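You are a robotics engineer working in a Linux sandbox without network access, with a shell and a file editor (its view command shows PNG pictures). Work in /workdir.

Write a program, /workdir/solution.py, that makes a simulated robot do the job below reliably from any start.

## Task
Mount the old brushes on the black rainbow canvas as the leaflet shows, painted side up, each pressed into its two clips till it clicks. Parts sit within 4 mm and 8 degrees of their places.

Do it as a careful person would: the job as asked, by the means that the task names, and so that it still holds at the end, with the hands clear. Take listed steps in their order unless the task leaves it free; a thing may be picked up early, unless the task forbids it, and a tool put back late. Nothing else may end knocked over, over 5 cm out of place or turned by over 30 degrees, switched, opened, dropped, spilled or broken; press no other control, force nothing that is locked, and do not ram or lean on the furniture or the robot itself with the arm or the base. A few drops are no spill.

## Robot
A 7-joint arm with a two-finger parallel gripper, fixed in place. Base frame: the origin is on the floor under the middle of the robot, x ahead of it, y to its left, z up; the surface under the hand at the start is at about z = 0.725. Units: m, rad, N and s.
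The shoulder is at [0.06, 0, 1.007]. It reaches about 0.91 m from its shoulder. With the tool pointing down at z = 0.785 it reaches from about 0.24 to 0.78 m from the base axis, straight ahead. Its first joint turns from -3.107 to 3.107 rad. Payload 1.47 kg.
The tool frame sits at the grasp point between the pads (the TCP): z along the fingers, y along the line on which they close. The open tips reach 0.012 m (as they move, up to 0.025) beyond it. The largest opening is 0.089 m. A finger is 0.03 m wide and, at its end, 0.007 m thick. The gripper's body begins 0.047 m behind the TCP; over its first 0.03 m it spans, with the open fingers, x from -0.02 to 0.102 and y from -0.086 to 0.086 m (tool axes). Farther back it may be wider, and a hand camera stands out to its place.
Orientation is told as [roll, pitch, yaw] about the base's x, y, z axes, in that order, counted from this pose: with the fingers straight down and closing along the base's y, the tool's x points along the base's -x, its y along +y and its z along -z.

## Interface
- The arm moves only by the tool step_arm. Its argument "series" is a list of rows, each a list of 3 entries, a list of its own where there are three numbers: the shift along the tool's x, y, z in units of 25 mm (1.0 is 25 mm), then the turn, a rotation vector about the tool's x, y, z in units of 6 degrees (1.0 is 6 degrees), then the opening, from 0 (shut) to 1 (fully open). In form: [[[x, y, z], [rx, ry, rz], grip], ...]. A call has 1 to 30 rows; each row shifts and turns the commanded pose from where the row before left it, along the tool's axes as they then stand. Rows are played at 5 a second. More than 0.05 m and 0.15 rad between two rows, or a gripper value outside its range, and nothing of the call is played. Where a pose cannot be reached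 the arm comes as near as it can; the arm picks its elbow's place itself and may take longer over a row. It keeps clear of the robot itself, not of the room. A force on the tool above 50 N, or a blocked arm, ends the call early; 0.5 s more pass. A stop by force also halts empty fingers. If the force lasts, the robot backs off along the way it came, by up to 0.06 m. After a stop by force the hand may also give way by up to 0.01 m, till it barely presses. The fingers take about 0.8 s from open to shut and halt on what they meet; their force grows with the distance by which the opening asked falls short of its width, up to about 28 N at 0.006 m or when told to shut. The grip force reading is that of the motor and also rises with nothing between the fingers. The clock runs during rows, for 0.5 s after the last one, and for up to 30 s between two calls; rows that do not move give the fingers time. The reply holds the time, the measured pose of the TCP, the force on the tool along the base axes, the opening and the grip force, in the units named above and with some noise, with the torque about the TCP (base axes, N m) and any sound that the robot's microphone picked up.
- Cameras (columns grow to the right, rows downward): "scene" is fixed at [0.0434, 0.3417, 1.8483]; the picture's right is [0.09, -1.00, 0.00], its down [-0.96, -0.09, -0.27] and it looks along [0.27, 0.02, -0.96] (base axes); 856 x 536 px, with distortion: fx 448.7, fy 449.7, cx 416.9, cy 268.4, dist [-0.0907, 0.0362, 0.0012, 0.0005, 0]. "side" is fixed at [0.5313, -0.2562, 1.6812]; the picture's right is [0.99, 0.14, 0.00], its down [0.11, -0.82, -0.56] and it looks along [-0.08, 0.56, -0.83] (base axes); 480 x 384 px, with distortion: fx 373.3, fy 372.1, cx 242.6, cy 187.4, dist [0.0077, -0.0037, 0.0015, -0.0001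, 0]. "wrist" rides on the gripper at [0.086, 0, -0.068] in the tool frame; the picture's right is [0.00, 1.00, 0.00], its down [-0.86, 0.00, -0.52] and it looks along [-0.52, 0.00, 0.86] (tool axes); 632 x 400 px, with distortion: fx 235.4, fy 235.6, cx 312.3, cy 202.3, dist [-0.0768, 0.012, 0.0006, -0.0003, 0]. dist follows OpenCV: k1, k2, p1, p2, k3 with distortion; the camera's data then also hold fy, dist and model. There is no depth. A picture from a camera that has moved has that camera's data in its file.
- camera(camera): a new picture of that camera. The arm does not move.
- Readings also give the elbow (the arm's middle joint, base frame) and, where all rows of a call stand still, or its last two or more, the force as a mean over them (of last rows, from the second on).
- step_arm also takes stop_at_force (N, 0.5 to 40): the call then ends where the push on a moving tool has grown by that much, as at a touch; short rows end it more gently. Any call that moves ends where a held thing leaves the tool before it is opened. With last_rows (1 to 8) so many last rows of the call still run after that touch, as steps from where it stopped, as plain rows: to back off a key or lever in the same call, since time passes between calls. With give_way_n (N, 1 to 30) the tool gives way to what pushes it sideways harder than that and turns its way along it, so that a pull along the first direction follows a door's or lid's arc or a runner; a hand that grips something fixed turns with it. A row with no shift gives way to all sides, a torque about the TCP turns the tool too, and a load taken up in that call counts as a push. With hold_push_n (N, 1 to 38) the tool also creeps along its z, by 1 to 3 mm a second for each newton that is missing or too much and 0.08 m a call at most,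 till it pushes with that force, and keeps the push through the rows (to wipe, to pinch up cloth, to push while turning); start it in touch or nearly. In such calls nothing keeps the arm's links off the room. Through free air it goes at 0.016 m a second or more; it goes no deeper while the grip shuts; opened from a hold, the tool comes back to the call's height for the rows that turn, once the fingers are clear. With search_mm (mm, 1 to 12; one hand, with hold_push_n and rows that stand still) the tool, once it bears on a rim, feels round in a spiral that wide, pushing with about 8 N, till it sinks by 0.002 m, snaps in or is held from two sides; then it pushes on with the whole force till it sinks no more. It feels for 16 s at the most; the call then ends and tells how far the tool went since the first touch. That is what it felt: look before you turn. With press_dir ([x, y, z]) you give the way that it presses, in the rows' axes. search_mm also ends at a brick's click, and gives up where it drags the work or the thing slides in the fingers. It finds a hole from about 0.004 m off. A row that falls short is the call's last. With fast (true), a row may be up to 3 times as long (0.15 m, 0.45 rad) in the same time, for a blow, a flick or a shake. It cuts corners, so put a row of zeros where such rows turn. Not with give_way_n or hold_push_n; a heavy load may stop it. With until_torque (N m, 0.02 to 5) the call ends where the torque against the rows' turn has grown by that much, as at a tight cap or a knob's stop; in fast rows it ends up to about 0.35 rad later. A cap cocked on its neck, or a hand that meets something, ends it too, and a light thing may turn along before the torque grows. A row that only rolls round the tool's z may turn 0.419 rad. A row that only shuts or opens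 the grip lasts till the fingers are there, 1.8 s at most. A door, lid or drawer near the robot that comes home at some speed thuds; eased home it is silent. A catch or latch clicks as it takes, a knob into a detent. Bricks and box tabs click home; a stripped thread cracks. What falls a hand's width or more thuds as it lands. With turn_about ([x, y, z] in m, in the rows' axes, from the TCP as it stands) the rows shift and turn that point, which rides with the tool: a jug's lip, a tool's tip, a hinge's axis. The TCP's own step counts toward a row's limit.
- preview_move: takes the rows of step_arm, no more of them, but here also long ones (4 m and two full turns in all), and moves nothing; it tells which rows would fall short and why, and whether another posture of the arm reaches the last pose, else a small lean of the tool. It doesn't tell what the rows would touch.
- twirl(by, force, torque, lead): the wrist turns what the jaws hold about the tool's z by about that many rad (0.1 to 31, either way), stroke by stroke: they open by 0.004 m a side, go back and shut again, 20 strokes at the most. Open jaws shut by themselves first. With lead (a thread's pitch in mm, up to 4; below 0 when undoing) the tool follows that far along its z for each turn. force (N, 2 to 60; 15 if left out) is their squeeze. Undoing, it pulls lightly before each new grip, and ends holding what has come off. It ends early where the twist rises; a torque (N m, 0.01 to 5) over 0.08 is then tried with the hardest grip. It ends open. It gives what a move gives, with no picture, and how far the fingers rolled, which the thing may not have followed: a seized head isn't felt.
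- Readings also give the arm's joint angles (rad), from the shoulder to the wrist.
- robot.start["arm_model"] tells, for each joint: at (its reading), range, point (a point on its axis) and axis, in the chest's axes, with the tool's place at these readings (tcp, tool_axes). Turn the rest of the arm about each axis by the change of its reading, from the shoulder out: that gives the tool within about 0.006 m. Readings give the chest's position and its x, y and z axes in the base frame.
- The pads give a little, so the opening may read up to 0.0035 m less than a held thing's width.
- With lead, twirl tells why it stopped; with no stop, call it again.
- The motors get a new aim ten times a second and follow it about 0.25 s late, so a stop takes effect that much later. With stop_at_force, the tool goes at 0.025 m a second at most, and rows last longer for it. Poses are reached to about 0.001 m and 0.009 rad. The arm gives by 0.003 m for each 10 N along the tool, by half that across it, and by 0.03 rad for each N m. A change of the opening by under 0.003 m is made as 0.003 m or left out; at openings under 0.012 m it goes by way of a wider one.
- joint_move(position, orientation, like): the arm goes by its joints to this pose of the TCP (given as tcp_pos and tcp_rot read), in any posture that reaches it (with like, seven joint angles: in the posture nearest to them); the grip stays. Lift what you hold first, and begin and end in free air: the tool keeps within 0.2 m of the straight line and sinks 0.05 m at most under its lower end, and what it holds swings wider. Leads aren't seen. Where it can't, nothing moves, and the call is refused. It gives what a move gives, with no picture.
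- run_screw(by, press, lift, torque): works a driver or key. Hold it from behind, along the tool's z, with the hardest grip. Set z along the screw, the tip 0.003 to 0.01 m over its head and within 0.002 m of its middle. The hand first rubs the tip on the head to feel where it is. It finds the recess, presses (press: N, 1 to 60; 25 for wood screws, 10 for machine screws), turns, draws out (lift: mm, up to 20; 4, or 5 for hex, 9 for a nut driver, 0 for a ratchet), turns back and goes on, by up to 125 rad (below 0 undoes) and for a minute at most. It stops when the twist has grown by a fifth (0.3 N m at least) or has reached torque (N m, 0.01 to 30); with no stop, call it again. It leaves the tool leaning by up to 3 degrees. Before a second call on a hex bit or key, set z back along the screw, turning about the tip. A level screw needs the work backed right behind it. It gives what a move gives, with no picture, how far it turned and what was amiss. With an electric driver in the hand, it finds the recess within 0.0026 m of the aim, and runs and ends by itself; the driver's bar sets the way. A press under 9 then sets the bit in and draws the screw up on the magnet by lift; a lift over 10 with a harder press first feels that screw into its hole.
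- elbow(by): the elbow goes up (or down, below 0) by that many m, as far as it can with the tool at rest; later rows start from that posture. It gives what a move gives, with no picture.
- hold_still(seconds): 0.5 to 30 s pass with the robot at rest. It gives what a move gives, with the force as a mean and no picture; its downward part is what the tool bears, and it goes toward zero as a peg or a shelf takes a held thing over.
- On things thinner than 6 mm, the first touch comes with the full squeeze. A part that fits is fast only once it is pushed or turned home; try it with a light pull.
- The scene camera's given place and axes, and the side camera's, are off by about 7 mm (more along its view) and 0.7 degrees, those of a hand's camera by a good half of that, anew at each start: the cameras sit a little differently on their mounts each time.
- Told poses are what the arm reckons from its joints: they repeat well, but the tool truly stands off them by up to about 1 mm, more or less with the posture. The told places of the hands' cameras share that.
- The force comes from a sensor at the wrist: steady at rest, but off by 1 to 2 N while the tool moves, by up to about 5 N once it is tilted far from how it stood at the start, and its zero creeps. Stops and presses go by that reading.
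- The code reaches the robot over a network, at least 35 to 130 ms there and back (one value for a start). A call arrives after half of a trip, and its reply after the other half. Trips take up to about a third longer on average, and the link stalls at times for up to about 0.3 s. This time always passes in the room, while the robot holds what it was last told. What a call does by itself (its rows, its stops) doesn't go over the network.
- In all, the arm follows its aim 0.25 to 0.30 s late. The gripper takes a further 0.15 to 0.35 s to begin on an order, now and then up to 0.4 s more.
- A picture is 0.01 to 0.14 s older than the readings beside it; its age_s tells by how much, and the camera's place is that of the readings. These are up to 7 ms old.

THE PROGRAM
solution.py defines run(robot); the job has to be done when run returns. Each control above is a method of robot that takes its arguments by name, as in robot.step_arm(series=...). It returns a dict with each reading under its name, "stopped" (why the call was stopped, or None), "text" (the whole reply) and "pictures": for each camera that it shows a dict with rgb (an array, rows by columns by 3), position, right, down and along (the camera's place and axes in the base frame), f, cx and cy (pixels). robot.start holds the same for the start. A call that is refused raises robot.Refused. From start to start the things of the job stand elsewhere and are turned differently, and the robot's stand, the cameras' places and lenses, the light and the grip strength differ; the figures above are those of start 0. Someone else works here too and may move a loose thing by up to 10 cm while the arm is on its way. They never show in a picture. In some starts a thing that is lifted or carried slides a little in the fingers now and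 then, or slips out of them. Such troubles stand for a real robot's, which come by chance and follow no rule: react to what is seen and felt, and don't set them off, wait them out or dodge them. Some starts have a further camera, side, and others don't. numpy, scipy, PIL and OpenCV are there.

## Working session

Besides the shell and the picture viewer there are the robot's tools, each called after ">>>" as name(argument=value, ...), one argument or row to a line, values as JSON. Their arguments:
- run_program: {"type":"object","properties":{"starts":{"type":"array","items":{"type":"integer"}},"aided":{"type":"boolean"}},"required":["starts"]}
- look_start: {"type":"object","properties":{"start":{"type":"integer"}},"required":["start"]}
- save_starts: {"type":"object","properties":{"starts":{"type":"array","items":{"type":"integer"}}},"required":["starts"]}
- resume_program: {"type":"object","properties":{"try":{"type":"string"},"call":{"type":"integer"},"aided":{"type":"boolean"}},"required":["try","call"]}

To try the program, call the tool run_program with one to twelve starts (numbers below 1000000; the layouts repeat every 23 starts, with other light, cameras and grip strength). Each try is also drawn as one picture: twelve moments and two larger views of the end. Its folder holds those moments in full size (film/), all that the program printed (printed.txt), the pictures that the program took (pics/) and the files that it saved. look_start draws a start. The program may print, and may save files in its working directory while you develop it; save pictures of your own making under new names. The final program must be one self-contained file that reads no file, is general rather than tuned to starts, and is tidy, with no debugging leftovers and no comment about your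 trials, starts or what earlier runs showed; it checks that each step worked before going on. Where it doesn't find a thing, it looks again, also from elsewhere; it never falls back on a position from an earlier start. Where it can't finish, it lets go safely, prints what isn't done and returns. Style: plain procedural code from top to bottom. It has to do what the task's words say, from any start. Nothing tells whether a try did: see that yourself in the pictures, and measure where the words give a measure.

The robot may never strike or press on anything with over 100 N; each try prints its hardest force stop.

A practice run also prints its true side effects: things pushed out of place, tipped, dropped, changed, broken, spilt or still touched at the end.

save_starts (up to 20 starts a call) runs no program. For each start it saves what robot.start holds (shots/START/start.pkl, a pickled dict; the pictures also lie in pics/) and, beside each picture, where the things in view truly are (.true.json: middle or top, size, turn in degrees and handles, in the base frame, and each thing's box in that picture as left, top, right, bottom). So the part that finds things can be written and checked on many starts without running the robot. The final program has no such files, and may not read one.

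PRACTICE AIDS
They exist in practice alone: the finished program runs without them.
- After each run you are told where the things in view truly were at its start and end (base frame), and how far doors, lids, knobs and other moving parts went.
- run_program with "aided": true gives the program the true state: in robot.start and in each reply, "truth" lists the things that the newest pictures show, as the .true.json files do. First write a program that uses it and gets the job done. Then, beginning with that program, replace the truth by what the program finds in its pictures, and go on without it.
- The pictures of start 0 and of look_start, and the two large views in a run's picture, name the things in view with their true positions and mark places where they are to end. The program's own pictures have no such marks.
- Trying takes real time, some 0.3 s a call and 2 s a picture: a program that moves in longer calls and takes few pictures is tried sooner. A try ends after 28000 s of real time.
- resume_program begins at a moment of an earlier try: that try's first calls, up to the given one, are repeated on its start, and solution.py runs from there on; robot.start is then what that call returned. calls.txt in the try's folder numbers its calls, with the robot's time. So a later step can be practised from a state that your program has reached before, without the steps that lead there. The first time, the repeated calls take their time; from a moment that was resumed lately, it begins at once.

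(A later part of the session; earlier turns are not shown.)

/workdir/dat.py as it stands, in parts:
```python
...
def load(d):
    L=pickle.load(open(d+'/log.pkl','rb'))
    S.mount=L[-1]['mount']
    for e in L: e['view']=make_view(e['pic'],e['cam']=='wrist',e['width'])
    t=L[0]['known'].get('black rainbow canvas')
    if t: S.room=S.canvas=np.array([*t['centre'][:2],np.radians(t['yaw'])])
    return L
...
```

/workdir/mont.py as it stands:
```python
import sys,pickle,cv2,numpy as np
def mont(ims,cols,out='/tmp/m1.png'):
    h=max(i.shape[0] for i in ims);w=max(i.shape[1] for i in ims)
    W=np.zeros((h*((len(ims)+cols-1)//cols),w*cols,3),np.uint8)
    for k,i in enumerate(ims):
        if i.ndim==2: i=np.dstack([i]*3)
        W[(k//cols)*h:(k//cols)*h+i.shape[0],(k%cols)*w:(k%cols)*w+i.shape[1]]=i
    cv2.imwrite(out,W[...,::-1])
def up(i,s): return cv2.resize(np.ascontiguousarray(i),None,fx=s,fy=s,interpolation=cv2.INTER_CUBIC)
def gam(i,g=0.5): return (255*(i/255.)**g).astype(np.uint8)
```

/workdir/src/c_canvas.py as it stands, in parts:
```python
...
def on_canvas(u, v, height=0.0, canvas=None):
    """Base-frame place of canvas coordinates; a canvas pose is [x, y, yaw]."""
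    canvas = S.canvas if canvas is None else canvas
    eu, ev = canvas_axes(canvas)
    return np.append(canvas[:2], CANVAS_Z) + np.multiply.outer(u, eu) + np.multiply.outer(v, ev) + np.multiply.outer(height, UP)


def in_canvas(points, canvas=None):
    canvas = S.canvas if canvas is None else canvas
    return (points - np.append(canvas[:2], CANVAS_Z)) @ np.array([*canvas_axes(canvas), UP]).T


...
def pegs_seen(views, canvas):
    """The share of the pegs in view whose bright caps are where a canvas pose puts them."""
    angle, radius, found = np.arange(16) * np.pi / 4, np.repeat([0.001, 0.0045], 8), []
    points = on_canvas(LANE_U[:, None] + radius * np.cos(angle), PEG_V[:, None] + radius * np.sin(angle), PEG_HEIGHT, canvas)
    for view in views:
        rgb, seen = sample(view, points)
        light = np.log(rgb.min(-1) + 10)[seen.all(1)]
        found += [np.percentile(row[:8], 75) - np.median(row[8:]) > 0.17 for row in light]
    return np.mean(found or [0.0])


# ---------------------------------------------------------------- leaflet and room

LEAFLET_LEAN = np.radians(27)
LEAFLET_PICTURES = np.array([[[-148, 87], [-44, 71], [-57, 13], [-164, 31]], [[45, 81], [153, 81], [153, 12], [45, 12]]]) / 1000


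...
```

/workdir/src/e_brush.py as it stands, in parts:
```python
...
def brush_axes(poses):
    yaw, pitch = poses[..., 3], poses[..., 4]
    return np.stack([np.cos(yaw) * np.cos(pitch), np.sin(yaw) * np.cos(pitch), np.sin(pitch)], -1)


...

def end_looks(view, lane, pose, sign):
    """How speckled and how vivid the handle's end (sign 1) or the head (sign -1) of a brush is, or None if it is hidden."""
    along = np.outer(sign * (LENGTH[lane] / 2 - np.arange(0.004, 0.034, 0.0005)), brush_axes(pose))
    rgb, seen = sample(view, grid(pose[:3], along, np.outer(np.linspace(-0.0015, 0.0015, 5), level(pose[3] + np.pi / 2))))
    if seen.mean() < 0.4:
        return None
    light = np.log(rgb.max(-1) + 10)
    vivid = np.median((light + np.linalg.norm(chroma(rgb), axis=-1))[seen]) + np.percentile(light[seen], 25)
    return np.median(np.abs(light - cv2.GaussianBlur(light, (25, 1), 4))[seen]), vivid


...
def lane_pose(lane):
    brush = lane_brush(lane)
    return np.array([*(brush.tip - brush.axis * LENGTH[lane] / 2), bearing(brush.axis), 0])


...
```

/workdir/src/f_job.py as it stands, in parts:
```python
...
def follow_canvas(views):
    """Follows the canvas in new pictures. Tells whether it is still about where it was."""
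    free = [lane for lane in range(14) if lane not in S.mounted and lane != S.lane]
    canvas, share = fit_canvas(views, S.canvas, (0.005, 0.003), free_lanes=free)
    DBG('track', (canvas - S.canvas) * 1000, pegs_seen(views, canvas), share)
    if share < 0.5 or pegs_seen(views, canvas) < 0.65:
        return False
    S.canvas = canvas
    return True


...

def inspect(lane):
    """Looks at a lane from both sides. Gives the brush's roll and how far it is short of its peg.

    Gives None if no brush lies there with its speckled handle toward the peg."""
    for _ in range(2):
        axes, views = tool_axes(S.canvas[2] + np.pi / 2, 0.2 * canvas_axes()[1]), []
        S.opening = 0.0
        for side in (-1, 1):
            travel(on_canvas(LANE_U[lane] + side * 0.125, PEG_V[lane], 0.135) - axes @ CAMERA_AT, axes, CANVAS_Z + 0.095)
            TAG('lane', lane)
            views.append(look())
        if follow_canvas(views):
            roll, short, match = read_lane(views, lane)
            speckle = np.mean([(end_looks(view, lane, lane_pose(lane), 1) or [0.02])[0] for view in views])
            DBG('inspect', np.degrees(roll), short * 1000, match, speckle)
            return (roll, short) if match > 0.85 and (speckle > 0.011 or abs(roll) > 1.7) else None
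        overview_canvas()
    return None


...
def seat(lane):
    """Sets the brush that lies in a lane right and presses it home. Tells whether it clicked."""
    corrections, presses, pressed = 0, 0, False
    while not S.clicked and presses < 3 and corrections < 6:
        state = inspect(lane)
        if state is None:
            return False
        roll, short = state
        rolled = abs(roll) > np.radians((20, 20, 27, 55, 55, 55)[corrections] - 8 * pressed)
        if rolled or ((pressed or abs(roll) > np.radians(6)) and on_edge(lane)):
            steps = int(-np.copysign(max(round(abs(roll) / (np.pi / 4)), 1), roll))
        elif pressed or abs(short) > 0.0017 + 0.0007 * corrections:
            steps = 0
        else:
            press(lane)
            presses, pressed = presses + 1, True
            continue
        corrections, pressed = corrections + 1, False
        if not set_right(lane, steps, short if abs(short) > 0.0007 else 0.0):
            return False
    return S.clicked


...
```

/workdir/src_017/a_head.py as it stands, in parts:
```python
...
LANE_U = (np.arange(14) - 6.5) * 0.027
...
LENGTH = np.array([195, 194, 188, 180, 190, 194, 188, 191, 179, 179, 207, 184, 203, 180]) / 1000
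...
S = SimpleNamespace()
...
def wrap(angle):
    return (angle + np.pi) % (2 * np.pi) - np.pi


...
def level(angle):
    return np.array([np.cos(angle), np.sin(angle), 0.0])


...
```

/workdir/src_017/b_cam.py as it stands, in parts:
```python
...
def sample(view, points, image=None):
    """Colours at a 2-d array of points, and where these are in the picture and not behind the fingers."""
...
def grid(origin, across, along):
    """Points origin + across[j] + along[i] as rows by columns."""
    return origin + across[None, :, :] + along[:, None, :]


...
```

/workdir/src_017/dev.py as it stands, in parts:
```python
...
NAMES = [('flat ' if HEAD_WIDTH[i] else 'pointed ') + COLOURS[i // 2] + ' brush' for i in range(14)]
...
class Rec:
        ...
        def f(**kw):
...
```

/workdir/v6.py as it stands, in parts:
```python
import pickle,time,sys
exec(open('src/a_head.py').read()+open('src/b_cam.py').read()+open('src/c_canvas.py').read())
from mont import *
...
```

View /tmp/m1.png

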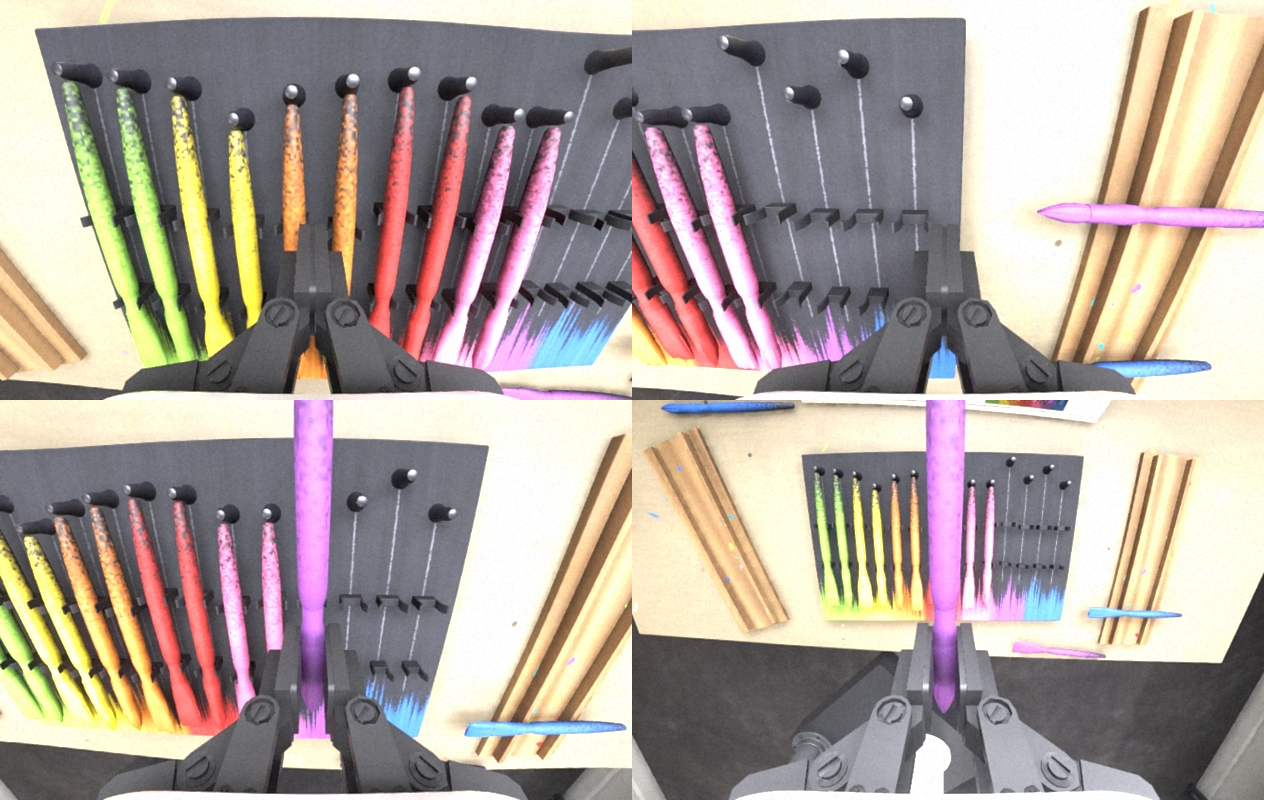

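```bash
cd /workdir && cat dat.py par.sh && cat > v44.py <<'E'
from dat import *
def speck(view,lane,f):
    pose=lane_pose(lane)
    along = np.outer((LENGTH[lane] / 2 - np.arange(0.004, 0.034, 0.0005)), brush_axes(pose))
    rgb, seen = sample(view, grid(pose[:3], along, np.outer(np.linspace(-0.0015, 0.0015, 5), level(pose[3] + np.pi / 2))))
    light=np.log(f(rgb,axis=-1)+10)
    return np.median(np.abs(light - cv2.GaussianBlur(light, (25, 1), 4))[seen])
def shares(views,c):
    return np.array([pegs_seen(views,np.append(on_canvas(0.027*k,0,canvas=c)[:2],c[2])) for k in range(-5,6)])
for d in sys.argv[1:]:
    L=load(d);ok=[];rev=[];P=[]
    for i,e in enumerate(L[:-2]):
        if e['tag'][0]=='lane' and L[i+1]['tag']==e['tag'] and L[i+1]['call']==e['call']+2:
            lane=e['tag'][1];S.canvas=L[i+2]['canvas'];K=L[i+1]['known'];t=K[NAMES[lane]];cv=K['black rainbow canvas']
            p=in_canvas(np.array(t['centre']))
            if abs(p[0]-LANE_U[lane])<0.004 and np.linalg.norm(S.canvas[:2]-cv['centre'][:2])<0.004:
                m=[np.mean([speck(x['view'],lane,f) for x in(e,L[i+1])]) for f in(np.max,np.mean,np.median)]
                (rev if abs(wrap(np.radians(t['yaw']-cv['yaw'])))>2 else ok).append(m)
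        if e['tag'][0] in('carry','end') and i%2==0:
            c=L[i+1]['canvas'];cv=e['known']['black rainbow canvas']
            if np.linalg.norm(c[:2]-cv['centre'][:2])<0.004:
                s=shares([e['view']],c);P.append([s[5],s[5]-np.delete(s,5).max()])
    print(d[5:],'ok',np.min(ok,0) if ok else '','rev',np.array(rev).round(3).tolist(),'pegs',np.min(P,0) if P else '')
E
./par.sh v44.py runs/016_* runs/017_* runs/019_* 2>&1 | tail -30
```

```text
import sys,pickle,glob,numpy as np,cv2
from solution import *
import solution as M
from mont import *
def load(d):
    L=pickle.load(open(d+'/log.pkl','rb'))
    S.mount=L[-1]['mount']
    for e in L: e['view']=make_view(e['pic'],e['cam']=='wrist',e['width'])
    t=L[0]['known'].get('black rainbow canvas')
    if t: S.room=S.canvas=np.array([*t['centre'][:2],np.radians(t['yaw'])])
    return L
def tbrush(e,lane):
    t=e['known'][NAMES[lane]]; c=np.array(t['centre']); h=level(np.radians(t['yaw'])+np.pi/2)
    if lane==12 and t['tilt'] in range(80,100): h=level(np.radians(t['yaw'])+np.pi)
    rise_=max(t['foot_top_z'][1]-t['foot_top_z'][0]-0.012,0)/LENGTH[lane] if t['tilt']<20 else abs(c[2]-0.731)*2/LENGTH[lane]*(c[2]<0.746)
    def far(p):
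        u,v,_=in_canvas(p,S.room); return np.hypot(abs(u)-0.35,v-np.clip(v,-0.1,0.08))
    sign=1 if far(c+h*0.09)<far(c-h*0.09) else -1
    h=unit(h+sign*rise_*UP)
    return SimpleNamespace(tip=c+h*LENGTH[lane]/2,axis=h,tilt=t['tilt'])
def strip(view,b,s,t):
    p=b.tip-np.outer(s,b.axis)
    n=np.cross(b.axis,eye(view)[0]-b.tip); n=unit(n)
    return sample(view,p[:,None]+t[None,:,None]*n)
RUNS=sorted(glob.glob('runs/01[01]_*'))
def setup(L):
    rgb,seen=sample(L[1]['view'],on_canvas(*np.meshgrid(np.linspace(-0.18,0.18,40),np.linspace(0.04,0.07,5))))
    S.cast=(np.median(chroma(rgb)[seen],0)-[0,-0.035]).astype(np.float32)
    S.survey=[e['view'] for e in L if e['tag'][0]=='survey'][-7:]
    S.leaflet=spot_leaflet(S.survey)[0]; S.mounted=[]
    return [e for e in L if e['tag'][0]=='survey'][-1]
def perr(pose,e,lane):
    b=tbrush(e,lane); c=b.tip-b.axis*LENGTH[lane]/2; d=pose[:3]-c; h=unit(b.axis*[1,1,0])
    return np.array([d@h*1000,d@np.cross(UP,h)*1000,d[2]*1000,np.degrees(wrap(pose[3]-bearing(b.axis))),np.degrees(pose[4]-np.arcsin(b.axis[2]))]).round(1)
def draw(view,pose,lane,scale=1):
    im=up(view.rgb.astype(np.uint8),scale);s=np.linspace(0,LENGTH[lane],40);w,t=half_width(lane,s);ax=brush_axes(pose)
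    side=unit(np.cross(ax,eye(view)[0]-pose[:3]));h=np.sqrt(w**2+(t**2-w**2)*side[2]**2);line=pose[:3]+(LENGTH[lane]/2-s)[:,None]*ax
    for p in project(view,np.vstack([line+h[:,None]*side,line-h[:,None]*side])): cv2.circle(im,tuple(((p+0.5)*scale-0.5).round().astype(int).tolist()),1,(0,255,255),-1)
    return im
#!/bin/bash
# par.sh script dirs...
export OMP_NUM_THREADS=1 OPENBLAS_NUM_THREADS=1
s=$1; shift; n=$#; h=$(( (n+1)/2 ))
python $s "${@:1:$h}" > /tmp/a1 2>&1 & python $s "${@:$((h+1))}" > /tmp/a2 2>&1; wait; cat /tmp/a1 /tmp/a2
016_start25 ok [0.024 0.021 0.018] rev [] pegs 
016_start27 ok [0.05  0.049 0.049] rev [[0.0020000000949949026, 0.006000000052154064, 0.004000000189989805], [0.0020000000949949026, 0.004999999888241291, 0.003000000026077032], [0.0020000000949949026, 0.006000000052154064, 0.004000000189989805], [0.0020000000949949026, 0.004999999888241291, 0.003000000026077032], [0.0020000000949949026, 0.004999999888241291, 0.003000000026077032], [0.0020000000949949026, 0.004999999888241291, 0.003000000026077032], [0.003000000026077032, 0.006000000052154064, 0.003000000026077032], [0.007000000216066837, 0.010999999940395355, 0.009999999776482582]] pegs 
016_start32 ok [0.058 0.05  0.05 ] rev [[0.006000000052154064, 0.009999999776482582, 0.00800000037997961], [0.0020000000949949026, 0.006000000052154064, 0.003000000026077032], [0.004000000189989805, 0.007000000216066837, 0.004999999888241291], [0.003000000026077032, 0.006000000052154064, 0.004000000189989805], [0.00800000037997961, 0.009999999776482582, 0.008999999612569809], [0.0020000000949949026, 0.004999999888241291, 0.003000000026077032], [0.0010000000474974513, 0.004000000189989805, 0.0020000000949949026], [0.004000000189989805, 0.00800000037997961, 0.007000000216066837]] pegs [1.  0.6]
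016_start34 ok [0.029 0.025 0.018] rev [] pegs 
016_start35 ok [0.03  0.025 0.018] rev [] pegs [0.857 0.643]
016_start36 ok [0.029 0.025 0.016] rev [] pegs 
016_start39 ok [0.026 0.02  0.018] rev [] pegs [0.9   0.333]
016_start40 ok [0.031 0.028 0.025] rev [] pegs 
Traceback (most recent call last):
  File "/workdir/v44.py", line 11, in <module>
    L=load(d);ok=[];rev=[];P=[]
  File "/workdir/dat.py", line 6, in load
    L=pickle.load(open(d+'/log.pkl','rb'))
EOFError: Ran out of input
017_start24 ok [0.02  0.022 0.015] rev [] pegs [0.857 0.25 ]
017_start26 ok [0.034 0.03  0.023] rev [] pegs [0.875 0.304]
017_start27 ok [0.016 0.027 0.02 ] rev [] pegs [1.    0.571]
017_start28 ok [0.036 0.03  0.023] rev [] pegs 
017_start29 ok [0.027 0.023 0.018] rev [] pegs 
017_start30 ok [0.077 0.063 0.064] rev [] pegs 
017_start31 ok [0.034 0.029 0.02 ] rev [[0.035999998450279236, 0.03500000014901161, 0.03500000014901161]] pegs [0.8   0.423]
017_start32 ok [0.028 0.027 0.02 ] rev [] pegs [0.846 0.423]
017_start33 ok [0.058 0.049 0.052] rev [] pegs [1.  0.4]
017_start41 ok [0.02  0.025 0.019] rev [] pegs [0.917 0.488]
019_start33 ok [0.011 0.021 0.018] rev [] pegs [0.786 0.5  ]
019_start41 ok [0.024 0.022 0.018] rev [] pegs [0.818 0.357]
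```

```bash
cd /workdir && df -h /workdir | tail -1; du -sh runs; python - <<'E'
p='src/c_canvas.py';s=open(p).read()
s=s.replace('''    return np.mean(found or [0.0])
''','''    return np.mean(found or [0.0])


def pegs_agree(views, canvas):
    """Tells whether the pegs bear out a canvas pose, rather than one that is some lanes off."""
    shares = [pegs_seen(views, np.append(on_canvas(0.027 * lanes, 0, canvas=canvas)[:2], canvas[2])) for lanes in range(-5, 6)]
    return shares[5] >= max(0.5, *shares)
''')
open(p,'w').write(s)
p='src/e_brush.py';s=open(p).read()
s=s.replace("def end_looks(view, lane, pose, sign):","def end_looks(view, lane, pose, sign, blend=np.max):")
s=s.replace("    light = np.log(rgb.max(-1) + 10)\n    vivid","    light = np.log(blend(rgb, axis=-1) + 10)\n    vivid")
open(p,'w').write(s)
p='src/f_job.py';s=open(p).read()
s=s.replace("if share < 0.5 or pegs_seen(views, canvas) < 0.65:","if share < 0.5 or not pegs_agree(views, canvas):")
s=s.replace("def inspect(lane):","def inspect(lane, least_speckle=0.009):")
s=s.replace("lane_pose(lane), 1) or [0.02])","lane_pose(lane), 1, np.mean) or [0.02])")
s=s.replace("(speckle > 0.011 or abs(roll) > 1.7)","(speckle > least_speckle or abs(roll) > 1.7)")
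s=s.replace("        state = inspect(lane)\n","        state = inspect(lane, 0.015 if presses else 0.009)\n")
open(p,'w').write(s)
E
./mk.sh; ./short.sh runs/019_start41 150 | grep -v "truth in\|track\|side \|hover\|down short\|shut \|final" | head -70
```

```text
/dev/vda        252G  9.1G   73G  12% /
6.6G	runs
[18 30] canvas [ 0.443  0.134 -1.523] 0.928 [ 2.949 -0.447  4.891 -4.649 -6.077  2.041]
[18 30] leaflet [ 0.05   0.162 -0.743] 0.905 cast [0.008 0.03 ] [0.066 0.166]
[18 30] loose 0:0.72/0.12 0:0.69/-0.05 1:0.42/0.04 2:0.72/-0.14 2:0.60/0.03 3:0.81/0.16 3:0.69/-0.08 4:0.64/0.16 4:0.43/-0.03 5:0.77/-0.22 5:0.76/0.25
[22 57] grip (offset=(0.048), aside=0, opening=0.017, blocked=(0.070), cost=(15.0), pitch=(0.0), roll=(0.0))
[32 73] laid 0 [ 0.746  0.191 -0.724] [ 0.2 -1.7  0.6] 0.012 [ 0.086  0.545  0.578  1.995 -0.442  0.726  0.888]
[38 80] inspect 0.0 0.0 0.950 0.049
[47 90] pressed True 24.6 [ 0.1 -0.1 -0.1]
[47 90] LANE 0 True
[51 96] grip (offset=(0.145), aside=0, opening=0.021, blocked=(0.0), cost=(14.0), pitch=(0.0), roll=(0.0))
[61 111] laid 0 [ 0.174  0.242 -0.3  ] [0.4 0.2 0. ] 0.012 [-0.026  0.284  0.712  2.393 -0.354  0.555  0.923]
[67 119] inspect 2.5 0.0 0.963 0.059
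[71 124] pressed True 2.6 [0.1 0.1 0.3]
[71 124] LANE 1 True
[75 130] grip (offset=(0.041), aside=0, opening=0.021, blocked=(0.0), cost=(12.0), pitch=(0.0), roll=(0.0))
[85 146] laid 0 [-0.251  0.587 -0.175] [0.3 0.4 0. ] 0.012 [ 0.01   0.445  0.541  2.131 -0.379  0.649  0.766]
[91 153] inspect 5.0 0.0 0.955 0.056
[95 158] pressed True 2.9 [ 0.1  0.2 -0.1]
[95 158] LANE 2 True
[109 178] leaflet [ 0.052  0.161 -0.743] 0.911 cast [0.009 0.031] [0.063 0.16 ]
[109 178] loose 2:0.74/-0.12 2:0.59/0.02 3:0.81/0.16 3:0.70/-0.07 3:0.31/0.01 4:0.68/0.22 4:0.45/-0.03 5:0.79/-0.22 5:0.78/0.26 6:0.87/0.30 6:0.85/-0.
[123 216] leaflet [ 0.052  0.161 -0.743] 0.904 cast [0.006 0.03 ] [0.066 0.158]
[123 216] loose 1:0.30/0.09 2:0.75/-0.15 2:0.63/0.06 3:0.82/0.16 3:0.70/-0.08 4:0.70/0.20 4:0.51/-0.04 5:0.81/0.29 5:0.80/-0.22 6:0.91/0.32 6:0.85/-0.
[127 242] grip (offset=(0.080), aside=0, opening=0.017, blocked=(0.017), cost=(7.886), pitch=(0.0), roll=(-0.139))
[137 258] laid 0 [-0.497  0.191 -2.68 ] [-2.  -1.3  6.8] 0.012 [-0.023  0.302  0.59   2.32  -0.389  0.646  0.819]
[143 266] inspect 0.0 0.0 0.945 0.030
[152 275] pressed True 28.1 [-0.1 -0.2 -0.1]
[152 275] LANE 3 True
[156 285] grip (offset=(0.090), aside=0, opening=0.021, blocked=(0.001), cost=(7.805), pitch=(0.0), roll=(-0.209))
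[167 305] laid 0 [-0.342  0.247  0.229] [-0.7 -0.2  1.3] 0.012 [ 0.232  0.243  0.291  2.365 -0.288  0.609  0.707]
[173 312] inspect 2.5 -0.5 0.958 0.036
[179 319] pressed True 11.8 [0.1 0.2 0. ]
[179 319] LANE 4 True
[183 325] grip (offset=(0.089), aside=0, opening=0.021, blocked=(0.0), cost=(2.0), pitch=(0.0), roll=(0.0))
[193 341] laid 0 [ 0.182  0.073 -0.599] [-0.4  0.4  0.7] 0.012 [ 0.143  0.197  0.279  2.438 -0.113  0.513  0.463]
[199 348] inspect 2.5 -0.5 0.961 0.041
[208 358] pressed True 25.7 [-0.2  0.2 -0.2]
[208 358] LANE 5 True
[212 363] grip (offset=(0.092), aside=0, opening=0.021, blocked=(0.135), cost=(1.872), pitch=(0.0), roll=(0.0))
[222 378] laid 0 [ 0.608  0.117 -2.097] [-1.   0.3  4. ] 0.012 [ 0.15   0.166  0.215  2.468 -0.07   0.51   0.374]
[228 386] inspect 0.0 0.0 0.974 0.042
[235 394] pressed True 17.0 [-0.1 -0.1 -0.3]
[235 394] LANE 6 True
[253 422] leaflet [ 0.054  0.161 -0.743] 0.904 cast [0.008 0.031] [0.065 0.158]
[253 422] loose 3:0.87/-0.09 3:0.30/-0.02 4:0.68/0.17 4:0.45/-0.03 5:0.79/0.27 5:0.79/-0.25 6:0.88/0.32 6:0.86/-0.19
[257 442] grip (offset=(0.091), aside=0, opening=0.021, blocked=(0.0), cost=(0.0), pitch=(0.0), roll=(0.0))
[267 457] laid 0 [ 0.646  0.255 -0.298] [0.  0.6 2. ] 0.012 [-0.424  0.197  0.705  2.492 -0.262  0.511  0.45 ]
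[273 465] inspect 2.5 0.0 0.970 0.043
[280 473] pressed True 20.9 [-0.3  0.3  0. ]
[280 473] LANE 7 True
[284 478] grip (offset=(0.083), aside=0, opening=0.021, blocked=(0.003), cost=(0.0), pitch=(0.0), roll=(0.0))
[294 495] laid 0 [ 0.662  0.599 -1.403] [ 0.2 -0.2  0.4] 0.012 [-0.497  0.157  0.719  2.532 -0.216  0.497  0.354]
[300 502] inspect 15.0 -1.0 0.911 0.053
[303 508] lane grip 0.0 0.0 0.012 [ 0.183  0.187 -1.7  ]
[308 516] lane grip 0.56 0.001 0.012 [ 0.286 -0.502 -0.104]
[309 518]   pull [-0.1  0.6 -0.3] [-0.3  0.6 -0.5]
[309 518] regrip 0.56 0.0 -0.001
[312 522] laid 0 [ 0.273  0.392 -0.5  ] [ 0.2 -0.7 -0.3] 0.012 [-0.26   0.138  0.494  2.531 -0.138  0.497  0.304]
[318 529] inspect -2.5 1.0 0.942 0.036
[325 537] pressed True 17.7 [0.  0.1 0.1]
[325 537] LANE 8 True
[329 542] grip (offset=(0.079), aside=0, opening=0.021, blocked=(0.021), cost=(0.0), pitch=(0.0), roll=(0.0))
[339 558] laid 0 [-0.318  0.044 -0.198] [-1.2  0.4  2.4] 0.012 [-0.024  0.122  0.199  2.534 -0.049  0.492  0.168]
[345 565] inspect -7.5 -0.5 0.946 0.024
[348 571] lane grip 0.0 0.0 0.012 [ 0.672  0.82  -1.5  ]
[359 583] pressed True 27.7 [-0.1 -0.2  0.3]
[359 583] LANE 9 True
[363 588] grip (offset=(0.100), aside=0, opening=0.021, blocked=(0.191), cost=(10.625), pitch=(0.0), roll=(0.0))
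[373 603] laid 0 [ 0.595  0.137 -0.3  ] [-0.3  0.5  0.5] 0.012 [-0.009  0.133  0.117  2.519 -0.033  0.487  0.091]
[379 610] inspect -5.0 1.5 0.980 0.024
[383 616] pressed True 3.8 [-0.2  0.2  0. ]
```

>>> run_program(
  starts=[24,30,33,37,38,44,45,47,53,64],
  aided=true,
)

```text
start 24: the program ran to its end; ended at 723 s after 443 calls; force stops 0; side effects: none; picture: runs/020_start24/film.png
truly, at the start (base frame, m): black rainbow canvas middle [0.439, -0.074, 0.744], turned -91.0 degrees; flat green brush middle [0.255, 0.123, 0.731], turned -4.0 degrees; pointed green brush middle [0.446, 0.278, 0.749], turned 3.0 degrees; flat yellow brush middle [0.308, 0.272, 0.749], turned 3.0 degrees; pointed yellow brush middle [0.401, -0.431, 0.749], turned -173.0 degrees; pointed orange brush middle [0.657, -0.441, 0.74], turned -130.0 degrees; flat orange brush middle [0.538, 0.287, 0.749], turned 3.0 degrees; flat red brush middle [0.597, 0.312, 0.749], turned 18.0 degrees; pointed red brush middle [0.4, 0.274, 0.749], turned 3.0 degrees; flat pink brush middle [0.538, -0.418, 0.749], turned -173.0 degrees; pointed pink brush middle [0.309, -0.442, 0.749], turned -173.0 degrees; pointed purple brush middle [0.276, -0.41, 0.731], turned -175.0 degrees; flat purple brush middle [0.447, -0.432, 0.749], turned -173.0 degrees; pointed blue brush middle [0.67, 0.262, 0.731], turned 173.0 degrees; flat blue brush middle [0.355, -0.441, 0.749], turned -173.0 degrees; brush picture leaflet middle [0.693, -0.093, 0.858], turned -90.0 degrees
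truly, at the end (base frame, m): black rainbow canvas middle [0.439, -0.075, 0.744], turned -90.0 degrees; flat green brush middle [0.44, 0.101, 0.757], turned -90.0 degrees; pointed green brush middle [0.436, 0.074, 0.757], turned -90.0 degrees; flat yellow brush middle [0.435, 0.047, 0.757], turned -90.0 degrees; pointed yellow brush middle [0.423, 0.02, 0.757], turned -90.0 degrees; pointed orange brush middle [0.429, -0.007, 0.757], turned -90.0 degrees; flat orange brush middle [0.432, -0.034, 0.757], turned -90.0 degrees; flat red brush middle [0.439, -0.061, 0.757], turned -90.0 degrees; pointed red brush middle [0.434, -0.088, 0.757], turned -90.0 degrees; flat pink brush middle [0.428, -0.115, 0.757], turned -90.0 degrees; pointed pink brush middle [0.428, -0.142, 0.757], turned -90.0 degrees; pointed purple brush middle [0.443, -0.169, 0.757], turned -90.0 degrees; flat purple brush middle [0.432, -0.196, 0.757], turned -90.0 degrees; pointed blue brush middle [0.437, -0.223, 0.757], turned -90.0 degrees; flat blue brush middle [0.429, -0.25, 0.757], turned -90.0 degrees; brush picture leaflet middle [0.693, -0.093, 0.858], turned -90.0 degrees

start 30: the program ran to its end; ended at 829 s after 536 calls; force stops 0; side effects: none; picture: runs/020_start30/film.png
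truly, at the start (base frame, m): black rainbow canvas middle [0.423, 0.035, 0.744], turned -97.0 degrees; flat green brush middle [0.261, 0.39, 0.731], turned 2.0 degrees; pointed green brush middle [0.44, 0.365, 0.749], turned 0.0 degrees; flat yellow brush middle [0.302, 0.366, 0.749], turned 0.0 degrees; pointed yellow brush middle [0.387, -0.291, 0.749], turned 175.0 degrees; pointed orange brush middle [0.561, -0.351, 0.748], turned -176.0 degrees; flat orange brush middle [0.641, 0.406, 0.731], turned -171.0 degrees; flat red brush middle [0.485, 0.433, 0.743], turned -172.0 degrees; pointed red brush middle [0.36, 0.461, 0.74], turned 168.0 degrees; flat pink brush middle [0.621, -0.323, 0.731], turned 180.0 degrees; pointed pink brush middle [0.283, -0.314, 0.748], turned 14.0 degrees; pointed purple brush middle [0.478, -0.312, 0.749], turned 175.0 degrees; flat purple brush middle [0.433, -0.301, 0.749], turned 175.0 degrees; pointed blue brush middle [0.578, 0.369, 0.749], turned 0.0 degrees; flat blue brush middle [0.341, -0.291, 0.749], turned 175.0 degrees; brush rest middle [0.432, -0.307, 0.735], turned -95.0 degrees
truly, at the end (base frame, m): black rainbow canvas middle [0.426, 0.02, 0.744], turned -97.0 degrees; flat green brush middle [0.447, 0.194, 0.757], turned -97.0 degrees; pointed green brush middle [0.44, 0.168, 0.757], turned -97.0 degrees; flat yellow brush middle [0.436, 0.141, 0.757], turned -97.0 degrees; pointed yellow brush middle [0.421, 0.116, 0.757], turned -97.0 degrees; pointed orange brush middle [0.424, 0.088, 0.757], turned -96.0 degrees; flat orange brush middle [0.424, 0.061, 0.757], turned -96.0 degrees; flat red brush middle [0.427, 0.033, 0.757], turned -97.0 degrees; pointed red brush middle [0.42, 0.007, 0.757],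 turned -97.0 degrees; flat pink brush middle [0.41, -0.019, 0.757], turned -97.0 degrees; pointed pink brush middle [0.407, -0.046, 0.757], turned -97.0 degrees; pointed purple brush middle [0.419, -0.074, 0.757], turned -97.0 degrees; flat purple brush middle [0.405, -0.1, 0.757], turned -97.0 degrees; pointed blue brush middle [0.407, -0.127, 0.757], turned -97.0 degrees; flat blue brush middle [0.396, -0.153, 0.757], turned -97.0 degrees; brush picture leaflet middle [0.708, 0.015, 0.858], turned -87.0 degrees

start 33: the program ran to its end; ended at 673 s after 449 calls; force stops 0; side effects: none; picture: runs/020_start33/film.png
truly, at the start (base frame, m): black rainbow canvas middle [0.39, 0.297, 0.744], turned -42.0 degrees; flat green brush middle [0.08, 0.467, 0.749], turned 65.0 degrees; pointed green brush middle [0.123, 0.548, 0.749], turned 65.0 degrees; flat yellow brush middle [0.063, 0.423, 0.749], turned 65.0 degrees; pointed yellow brush middle [0.786, 0.083, 0.74], turned 45.0 degrees; pointed orange brush middle [0.801, 0.204, 0.731], turned 67.0 degrees; flat orange brush middle [0.159, 0.633, 0.749], turned 65.0 degrees; flat red brush middle [0.142, 0.59, 0.749], turned 65.0 degrees; pointed red brush middle [0.105, 0.505, 0.749], turned 65.0 degrees; flat pink brush middle [0.691, 0.124, 0.749], turned -134.0 degrees; pointed pink brush middle [0.529, -0.04, 0.749], turned -134.0 degrees; pointed purple brush middle [0.667, 0.083, 0.749], turned -134.0 degrees; flat purple brush middle [0.423, 0.007, 0.731], turned -139.0 degrees; pointed blue brush middle [0.288, 0.654, 0.731], turned -133.0 degrees; flat blue brush middle [0.564, -0.01, 0.749], turned -134.0 degrees; brush rest middle [0.634, 0.051, 0.735], turned -44.0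 degrees
truly, at the end (base frame, m): black rainbow canvas middle [0.391, 0.304, 0.744], turned -41.0 degrees; flat green brush middle [0.258, 0.419, 0.757], turned -41.0 degrees; pointed green brush middle [0.276, 0.398, 0.757], turned -41.0 degrees; flat yellow brush middle [0.296, 0.38, 0.757], turned -41.0 degrees; pointed yellow brush middle [0.308, 0.353, 0.757], turned -41.0 degrees; pointed orange brush middle [0.333, 0.34, 0.757], turned -41.0 degrees; flat orange brush middle [0.355, 0.325, 0.757], turned -41.0 degrees; flat red brush middle [0.38, 0.312, 0.757], turned -41.0 degrees; pointed red brush middle [0.397, 0.291, 0.757], turned -41.0 degrees; flat pink brush middle [0.414, 0.268, 0.757], turned -41.0 degrees; pointed pink brush middle [0.434, 0.251, 0.757], turned -41.0 degrees; pointed purple brush middle [0.465, 0.244, 0.757], turned -41.0 degrees; flat purple brush middle [0.478, 0.219, 0.757], turned -41.0 degrees; pointed blue brush middle [0.501, 0.205, 0.757], turned -41.0 degrees; flat blue brush middle [0.517, 0.181, 0.757], turned -41.0 degrees; brush picture leaflet middle [0.589, 0.498, 0.858], turned -45.0 degrees

start 37: the program ran to its end; ended at 604 s after 404 calls; force stops 0; side effects: none; picture: runs/020_start37/film.png
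truly, at the start (base frame, m): black rainbow canvas middle [0.491, -0.015, 0.744], turned -90.0 degrees; flat green brush middle [0.306, 0.037, 0.731], turned 4.0 degrees; pointed green brush middle [0.509, 0.355, 0.749], turned -15.0 degrees; flat yellow brush middle [0.385, 0.423, 0.749], turned 0.0 degrees; pointed yellow brush middle [0.449, -0.421, 0.742], turned -5.0 degrees; pointed orange brush middle [0.619, -0.423, 0.742], turned 175.0 degrees; flat orange brush middle [0.599, 0.335, 0.749], turned -15.0 degrees; flat red brush middle [0.553, 0.344, 0.749], turned -15.0 degrees; pointed red brush middle [0.474, 0.457, 0.741], turned -16.0 degrees; flat pink brush middle [0.579, -0.34, 0.749], turned -180.0 degrees; pointed pink brush middle [0.349, -0.338, 0.749], turned -180.0 degrees; pointed purple brush middle [0.509, -0.345, 0.749], turned -7.0 degrees; flat purple brush middle [0.726, -0.343, 0.731], turned -157.0 degrees; pointed blue brush middle [0.683, 0.304, 0.731], turned -29.0 degrees; flat blue brush middle [0.395, -0.342, 0.749], turned -180.0 degrees; brush picture leaflet middle [0.76, -0.016, 0.858], turned -88.0 degrees
truly, at the end (base frame, m): black rainbow canvas middle [0.494, -0.022, 0.744], turned -90.0 degrees; flat green brush middle [0.495, 0.153, 0.757], turned -90.0 degrees; pointed green brush middle [0.492, 0.126, 0.757], turned -90.0 degrees; flat yellow brush middle [0.49, 0.099, 0.757], turned -90.0 degrees; pointed yellow brush middle [0.478, 0.072, 0.757], turned -90.0 degrees; pointed orange brush middle [0.485, 0.045, 0.757], turned -90.0 degrees; flat orange brush middle [0.487, 0.018, 0.757], turned -90.0 degrees; flat red brush middle [0.494, -0.009, 0.757], turned -90.0 degrees; pointed red brush middle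 [0.489, -0.036, 0.757], turned -90.0 degrees; flat pink brush middle [0.483, -0.063, 0.757], turned -90.0 degrees; pointed pink brush middle [0.483, -0.09, 0.757], turned -90.0 degrees; pointed purple brush middle [0.498, -0.117, 0.757], turned -90.0 degrees; flat purple brush middle [0.487, -0.144, 0.757], turned -90.0 degrees; pointed blue brush middle [0.492, -0.171, 0.757], turned -90.0 degrees; flat blue brush middle [0.484, -0.198, 0.757], turned -90.0 degrees; brush picture leaflet middle [0.76, -0.016, 0.858], turned -88.0 degrees

start 38: the program ran to its end; ended at 602 s after 428 calls; force stops 0; side effects: none; picture: runs/020_start38/film.png
truly, at the start (base frame, m): black rainbow canvas middle [0.37, 0.338, 0.744], turned -46.0 degrees; flat green brush middle [0.035, 0.515, 0.749], turned 51.0 degrees; pointed green brush middle [0.24, 0.731, 0.731], turned 30.0 degrees; flat yellow brush middle [0.008, 0.477, 0.749], turned 51.0 degrees; pointed yellow brush middle [0.563, 0.089, 0.749], turned -135.0 degrees; pointed orange brush middle [0.763, 0.281, 0.734], turned -33.0 degrees; flat orange brush middle [0.152, 0.656, 0.749], turned 51.0 degrees; flat red brush middle [0.125, 0.619, 0.749], turned 51.0 degrees; pointed red brush middle [0.069, 0.546, 0.749], turned 51.0 degrees; flat pink brush middle [0.783, 0.187, 0.731], turned 132.0 degrees; pointed pink brush middle [0.498, 0.024, 0.749], turned -135.0 degrees; pointed purple brush middle [0.638, 0.144, 0.749], turned -135.0 degrees; flat purple brush middle [0.6, 0.117, 0.749], turned -135.0 degrees; pointed blue brush middle [0.181, 0.692, 0.749], turned 51.0 degrees; flat blue brush middle [0.533, 0.054, 0.749], turned -135.0 degrees; brush rest middle [0.093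, 0.586, 0.735], turned -39.0 degrees
truly, at the end (base frame, m): black rainbow canvas middle [0.368, 0.34, 0.744], turned -46.0 degrees; flat green brush middle [0.246, 0.465, 0.757], turned -46.0 degrees; pointed green brush middle [0.262, 0.443, 0.757], turned -46.0 degrees; flat yellow brush middle [0.28, 0.423, 0.757], turned -46.0 degrees; pointed yellow brush middle [0.29, 0.395, 0.757], turned -45.0 degrees; pointed orange brush middle [0.314, 0.381, 0.757], turned -45.0 degrees; flat orange brush middle [0.335, 0.364, 0.757], turned -45.0 degrees; flat red brush middle [0.358, 0.349, 0.757], turned -45.0 degrees; pointed red brush middle [0.374, 0.327, 0.757], turned -46.0 degrees; flat pink brush middle [0.389, 0.303, 0.757], turned -46.0 degrees; pointed pink brush middle [0.408, 0.284, 0.757], turned -46.0 degrees; pointed purple brush middle [0.438, 0.275, 0.757], turned -46.0 degrees; flat purple brush middle [0.449, 0.248, 0.757], turned -46.0 degrees; pointed blue brush middle [0.471, 0.232, 0.757], turned -46.0 degrees; flat blue brush middle [0.484, 0.208, 0.757], turned -45.0 degrees; brush picture leaflet middle [0.54, 0.519, 0.858], turned -45.0 degrees

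start 44: the program ran to its end; ended at 668 s after 438 calls; force stops 0; side effects: none; picture: runs/020_start44/film.png
truly, at the start (base frame, m): black rainbow canvas middle [0.443, 0.043, 0.744], turned -89.0 degrees; flat green brush middle [0.348, 0.377, 0.749], turned 4.0 degrees; pointed green brush middle [0.44, 0.379, 0.749], turned 4.0 degrees; flat yellow brush middle [0.302, 0.37, 0.749], turned 4.0 degrees; pointed yellow brush middle [0.392, -0.381, 0.742], turned 175.0 degrees; pointed orange brush middle [0.582, -0.303, 0.749], turned 179.0 degrees; flat orange brush middle [0.678, 0.376, 0.731], turned -30.0 degrees; flat red brush middle [0.502, 0.482, 0.739], turned 6.0 degrees; pointed red brush middle [0.396, 0.401, 0.749], turned 11.0 degrees; flat pink brush middle [0.673, -0.285, 0.731], turned 153.0 degrees; pointed pink brush middle [0.26, -0.315, 0.731], turned -3.0 degrees; pointed purple brush middle [0.529, -0.3, 0.75], turned 3.0 degrees; flat purple brush middle [0.444, -0.302, 0.749], turned 179.0 degrees; pointed blue brush middle [0.577, 0.393, 0.749], turned 4.0 degrees; flat blue brush middle [0.352, -0.299, 0.749], turned 179.0 degrees; brush picture leaflet middle [0.699, 0.033, 0.858], turned -93.0 degrees
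truly, at the end (base frame, m): black rainbow canvas middle [0.438, 0.041, 0.744], turned -89.0 degrees; flat green brush middle [0.436, 0.216, 0.757], turned -89.0 degrees; pointed green brush middle [0.432, 0.19, 0.757], turned -89.0 degrees; flat yellow brush middle [0.432, 0.162, 0.757], turned -89.0 degrees; pointed yellow brush middle [0.42, 0.135, 0.757], turned -89.0 degrees; pointed orange brush middle [0.427, 0.109, 0.757], turned -89.0 degrees; flat orange brush middle [0.431, 0.081, 0.757], turned -89.0 degrees; flat red brush middle [0.437, 0.055, 0.757], turned -89.0 degrees; pointed red brush middle [0.434, 0.028, 0.757], turned -89.0 degrees; flat pink brush middle [0.428, 0.0, 0.757], turned -89.0 degrees; pointed pink brush middle [0.428, -0.026, 0.757], turned -89.0 degrees; pointed purple brush middle [0.444, -0.053, 0.757], turned -89.0 degrees; flat purple brush middle [0.434, -0.08, 0.757], turned -89.0 degrees; pointed blue brush middle [0.439, -0.107, 0.757], turned -89.0 degrees; flat blue brush middle [0.431, -0.135, 0.757], turned -90.0 degrees; brush picture leaflet middle [0.699, 0.033, 0.858], turned -93.0 degrees

start 45: the program ran to its end; ended at 595 s after 417 calls; force stops 0; side effects: none; picture: runs/020_start45/film.png
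truly, at the start (base frame, m): black rainbow canvas middle [0.435, 0.035, 0.744], turned -90.0 degrees; flat green brush middle [0.339, 0.438, 0.747], turned -162.0 degrees; pointed green brush middle [0.448, 0.409, 0.749], turned 7.0 degrees; flat yellow brush middle [0.26, 0.349, 0.731], turned 2.0 degrees; pointed yellow brush middle [0.409, -0.286, 0.749], turned -174.0 degrees; pointed orange brush middle [0.586, -0.223, 0.743], turned 3.0 degrees; flat orange brush middle [0.582, 0.453, 0.749], turned 9.0 degrees; flat red brush middle [0.494, 0.416, 0.749], turned 7.0 degrees; pointed red brush middle [0.403, 0.402, 0.749], turned 7.0 degrees; flat pink brush middle [0.532, -0.292, 0.749], turned 180.0 degrees; pointed pink brush middle [0.302, -0.288, 0.749], turned 180.0 degrees; pointed purple brush middle [0.486, -0.302, 0.749], turned 180.0 degrees; flat purple brush middle [0.639, -0.323, 0.731], turned -8.0 degrees; pointed blue brush middle [0.655, 0.364, 0.731], turned -169.0 degrees; flat blue brush middle [0.263, -0.352, 0.731], turned 178.0 degrees; brush picture leaflet middle [0.719, 0.035, 0.858], turned -90.0 degrees
truly, at the end (base frame, m): black rainbow canvas middle [0.443, 0.037, 0.744], turned -90.0 degrees; flat green brush middle [0.442, 0.213, 0.757], turned -90.0 degrees; pointed green brush middle [0.439, 0.186, 0.757], turned -89.0 degrees; flat yellow brush middle [0.438, 0.159, 0.757], turned -89.0 degrees; pointed yellow brush middle [0.426, 0.132, 0.757], turned -89.0 degrees; pointed orange brush middle [0.433, 0.105, 0.757], turned -89.0 degrees; flat orange brush middle [0.436, 0.078, 0.757], turned -90.0 degrees; flat red brush middle [0.442, 0.051, 0.757], turned -90.0 degrees; pointed red brush middle [0.438, 0.024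, 0.757], turned -89.0 degrees; flat pink brush middle [0.432, -0.003, 0.757], turned -90.0 degrees; pointed pink brush middle [0.433, -0.03, 0.757], turned -90.0 degrees; pointed purple brush middle [0.448, -0.057, 0.757], turned -90.0 degrees; flat purple brush middle [0.437, -0.084, 0.757], turned -90.0 degrees; pointed blue brush middle [0.443, -0.111, 0.757], turned -90.0 degrees; flat blue brush middle [0.435, -0.138, 0.757], turned -90.0 degrees; brush picture leaflet middle [0.719, 0.035, 0.858], turned -90.0 degrees

start 47: the program ran to its end; ended at 727 s after 482 calls; force stops 0; side effects: none; picture: runs/020_start47/film.png
truly, at the start (base frame, m): black rainbow canvas middle [0.439, -0.074, 0.744], turned -91.0 degrees; flat green brush middle [0.255, 0.123, 0.731], turned -4.0 degrees; pointed green brush middle [0.446, 0.278, 0.749], turned 3.0 degrees; flat yellow brush middle [0.308, 0.272, 0.749], turned 3.0 degrees; pointed yellow brush middle [0.401, -0.431, 0.749], turned -173.0 degrees; pointed orange brush middle [0.657, -0.441, 0.74], turned -130.0 degrees; flat orange brush middle [0.538, 0.287, 0.749], turned 3.0 degrees; flat red brush middle [0.597, 0.312, 0.749], turned 18.0 degrees; pointed red brush middle [0.4, 0.274, 0.749], turned 3.0 degrees; flat pink brush middle [0.538, -0.418, 0.749], turned -173.0 degrees; pointed pink brush middle [0.309, -0.442, 0.749], turned -173.0 degrees; pointed purple brush middle [0.276, -0.41, 0.731], turned -175.0 degrees; flat purple brush middle [0.447, -0.432, 0.749], turned -173.0 degrees; pointed blue brush middle [0.67, 0.262, 0.731], turned 173.0 degrees; flat blue brush middle [0.355, -0.441, 0.749], turned -173.0 degrees; brush rest middle [0.446, 0.283, 0.735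], turned -87.0 degrees
truly, at the end (base frame, m): black rainbow canvas middle [0.444, -0.069, 0.744], turned -89.0 degrees; flat green brush middle [0.441, 0.106, 0.757], turned -89.0 degrees; pointed green brush middle [0.438, 0.079, 0.757], turned -89.0 degrees; flat yellow brush middle [0.437, 0.052, 0.757], turned -89.0 degrees; pointed yellow brush middle [0.426, 0.025, 0.757], turned -89.0 degrees; pointed orange brush middle [0.433, -0.002, 0.757], turned -89.0 degrees; flat orange brush middle [0.436, -0.029, 0.757], turned -89.0 degrees; flat red brush middle [0.443, -0.056, 0.757], turned -89.0 degrees; pointed red brush middle [0.439, -0.083, 0.757], turned -89.0 degrees; flat pink brush middle [0.433, -0.11, 0.757], turned -89.0 degrees; pointed pink brush middle [0.434, -0.137, 0.757], turned -89.0 degrees; pointed purple brush middle [0.45, -0.164, 0.757], turned -89.0 degrees; flat purple brush middle [0.439, -0.191, 0.757], turned -89.0 degrees; pointed blue brush middle [0.445, -0.218, 0.757], turned -89.0 degrees; flat blue brush middle [0.437, -0.245, 0.757], turned -89.0 degrees; brush picture leaflet middle [0.693, -0.093, 0.858], turned -90.0 degrees

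start 53: the program ran to its end; ended at 622 s after 418 calls; force stops 0; side effects: none; picture: runs/020_start53/film.png
truly, at the start (base frame, m): black rainbow canvas middle [0.423, 0.035, 0.744], turned -97.0 degrees; flat green brush middle [0.261, 0.39, 0.731], turned 2.0 degrees; pointed green brush middle [0.44, 0.365, 0.749], turned 0.0 degrees; flat yellow brush middle [0.302, 0.366, 0.749], turned 0.0 degrees; pointed yellow brush middle [0.387, -0.291, 0.749], turned 175.0 degrees; pointed orange brush middle [0.561, -0.351, 0.748], turned -176.0 degrees; flat orange brush middle [0.641, 0.406, 0.731], turned -171.0 degrees; flat red brush middle [0.485, 0.433, 0.743], turned -172.0 degrees; pointed red brush middle [0.36, 0.461, 0.74], turned 168.0 degrees; flat pink brush middle [0.621, -0.323, 0.731], turned 180.0 degrees; pointed pink brush middle [0.283, -0.314, 0.748], turned 14.0 degrees; pointed purple brush middle [0.478, -0.312, 0.749], turned 175.0 degrees; flat purple brush middle [0.433, -0.301, 0.749], turned 175.0 degrees; pointed blue brush middle [0.578, 0.369, 0.749], turned 0.0 degrees; flat blue brush middle [0.341, -0.291, 0.749], turned 175.0 degrees; brush picture leaflet middle [0.708, 0.015, 0.858], turned -87.0 degrees
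truly, at the end (base frame, m): black rainbow canvas middle [0.426, 0.037, 0.744], turned -97.0 degrees; flat green brush middle [0.447, 0.211, 0.757], turned -97.0 degrees; pointed green brush middle [0.44, 0.185, 0.757], turned -96.0 degrees; flat yellow brush middle [0.436, 0.158, 0.757], turned -97.0 degrees; pointed yellow brush middle [0.421, 0.133, 0.757], turned -97.0 degrees; pointed orange brush middle [0.424, 0.105, 0.757], turned -97.0 degrees; flat orange brush middle [0.424, 0.078, 0.757], turned -97.0 degrees; flat red brush middle [0.427, 0.05, 0.757], turned -96.0 degrees; pointed red brush middle [0.42, 0.024, 0.757], turned -97.0 degrees; flat pink brush middle [0.41, -0.002, 0.757], turned -97.0 degrees; pointed pink brush middle [0.407, -0.029, 0.757], turned -97.0 degrees; pointed purple brush middle [0.42, -0.058, 0.757], turned -97.0 degrees; flat purple brush middle [0.406, -0.083, 0.757], turned -97.0 degrees; pointed blue brush middle [0.408, -0.11, 0.757], turned -96.0 degrees; flat blue brush middle [0.396, -0.136, 0.757], turned -97.0 degrees; brush picture leaflet middle [0.708, 0.015, 0.858], turned -87.0 degrees

start 64: the program ran to its end; ended at 680 s after 445 calls; force stops 0; side effects: none; picture: runs/020_start64/film.png
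truly, at the start (base frame, m): black rainbow canvas middle [0.443, 0.133, 0.744], turned -87.0 degrees; flat green brush middle [0.399, 0.518, 0.743], turned 11.0 degrees; pointed green brush middle [0.459, 0.465, 0.749], turned 8.0 degrees; flat yellow brush middle [0.305, 0.489, 0.747], turned 15.0 degrees; pointed yellow brush middle [0.255, -0.028, 0.731], turned 175.0 degrees; pointed orange brush middle [0.67, -0.193, 0.735], turned 77.0 degrees; flat orange brush middle [0.55, 0.48, 0.749], turned 8.0 degrees; flat red brush middle [0.505, 0.472, 0.749], turned 8.0 degrees; pointed red brush middle [0.252, 0.263, 0.731], turned 8.0 degrees; flat pink brush middle [0.648, -0.283, 0.739], turned -122.0 degrees; pointed pink brush middle [0.322, -0.196, 0.749], turned 177.0 degrees; pointed purple brush middle [0.504, -0.22, 0.749], turned 177.0 degrees; flat purple brush middle [0.418, -0.214, 0.749], turned 0.0 degrees; pointed blue brush middle [0.674, 0.53, 0.731], turned 73.0 degrees; flat blue brush middle [0.367, -0.203, 0.749], turned 177.0 degrees; brush picture leaflet middle [0.701, 0.092, 0.858], turned -90.0 degrees
truly, at the end (base frame, m): black rainbow canvas middle [0.444, 0.131, 0.744], turned -87.0 degrees; flat green brush middle [0.436, 0.306, 0.757], turned -87.0 degrees; pointed green brush middle [0.433, 0.279, 0.757], turned -87.0 degrees; flat yellow brush middle [0.433, 0.252, 0.757], turned -87.0 degrees; pointed yellow brush middle [0.423, 0.225, 0.757], turned -87.0 degrees; pointed orange brush middle [0.431, 0.198, 0.757], turned -87.0 degrees; flat orange brush middle [0.435, 0.171, 0.757], turned -87.0 degrees; flat red brush middle [0.443, 0.145, 0.757], turned -87.0 degrees; pointed red brush middle [0.44, 0.117, 0.757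], turned -87.0 degrees; flat pink brush middle [0.435, 0.09, 0.757], turned -87.0 degrees; pointed pink brush middle [0.436, 0.063, 0.757], turned -87.0 degrees; pointed purple brush middle [0.453, 0.037, 0.757], turned -87.0 degrees; flat purple brush middle [0.444, 0.009, 0.757], turned -87.0 degrees; pointed blue brush middle [0.45, -0.017, 0.757], turned -87.0 degrees; flat blue brush middle [0.443, -0.045, 0.757], turned -87.0 degrees; brush picture leaflet middle [0.701, 0.092, 0.858], turned -90.0 degrees
```

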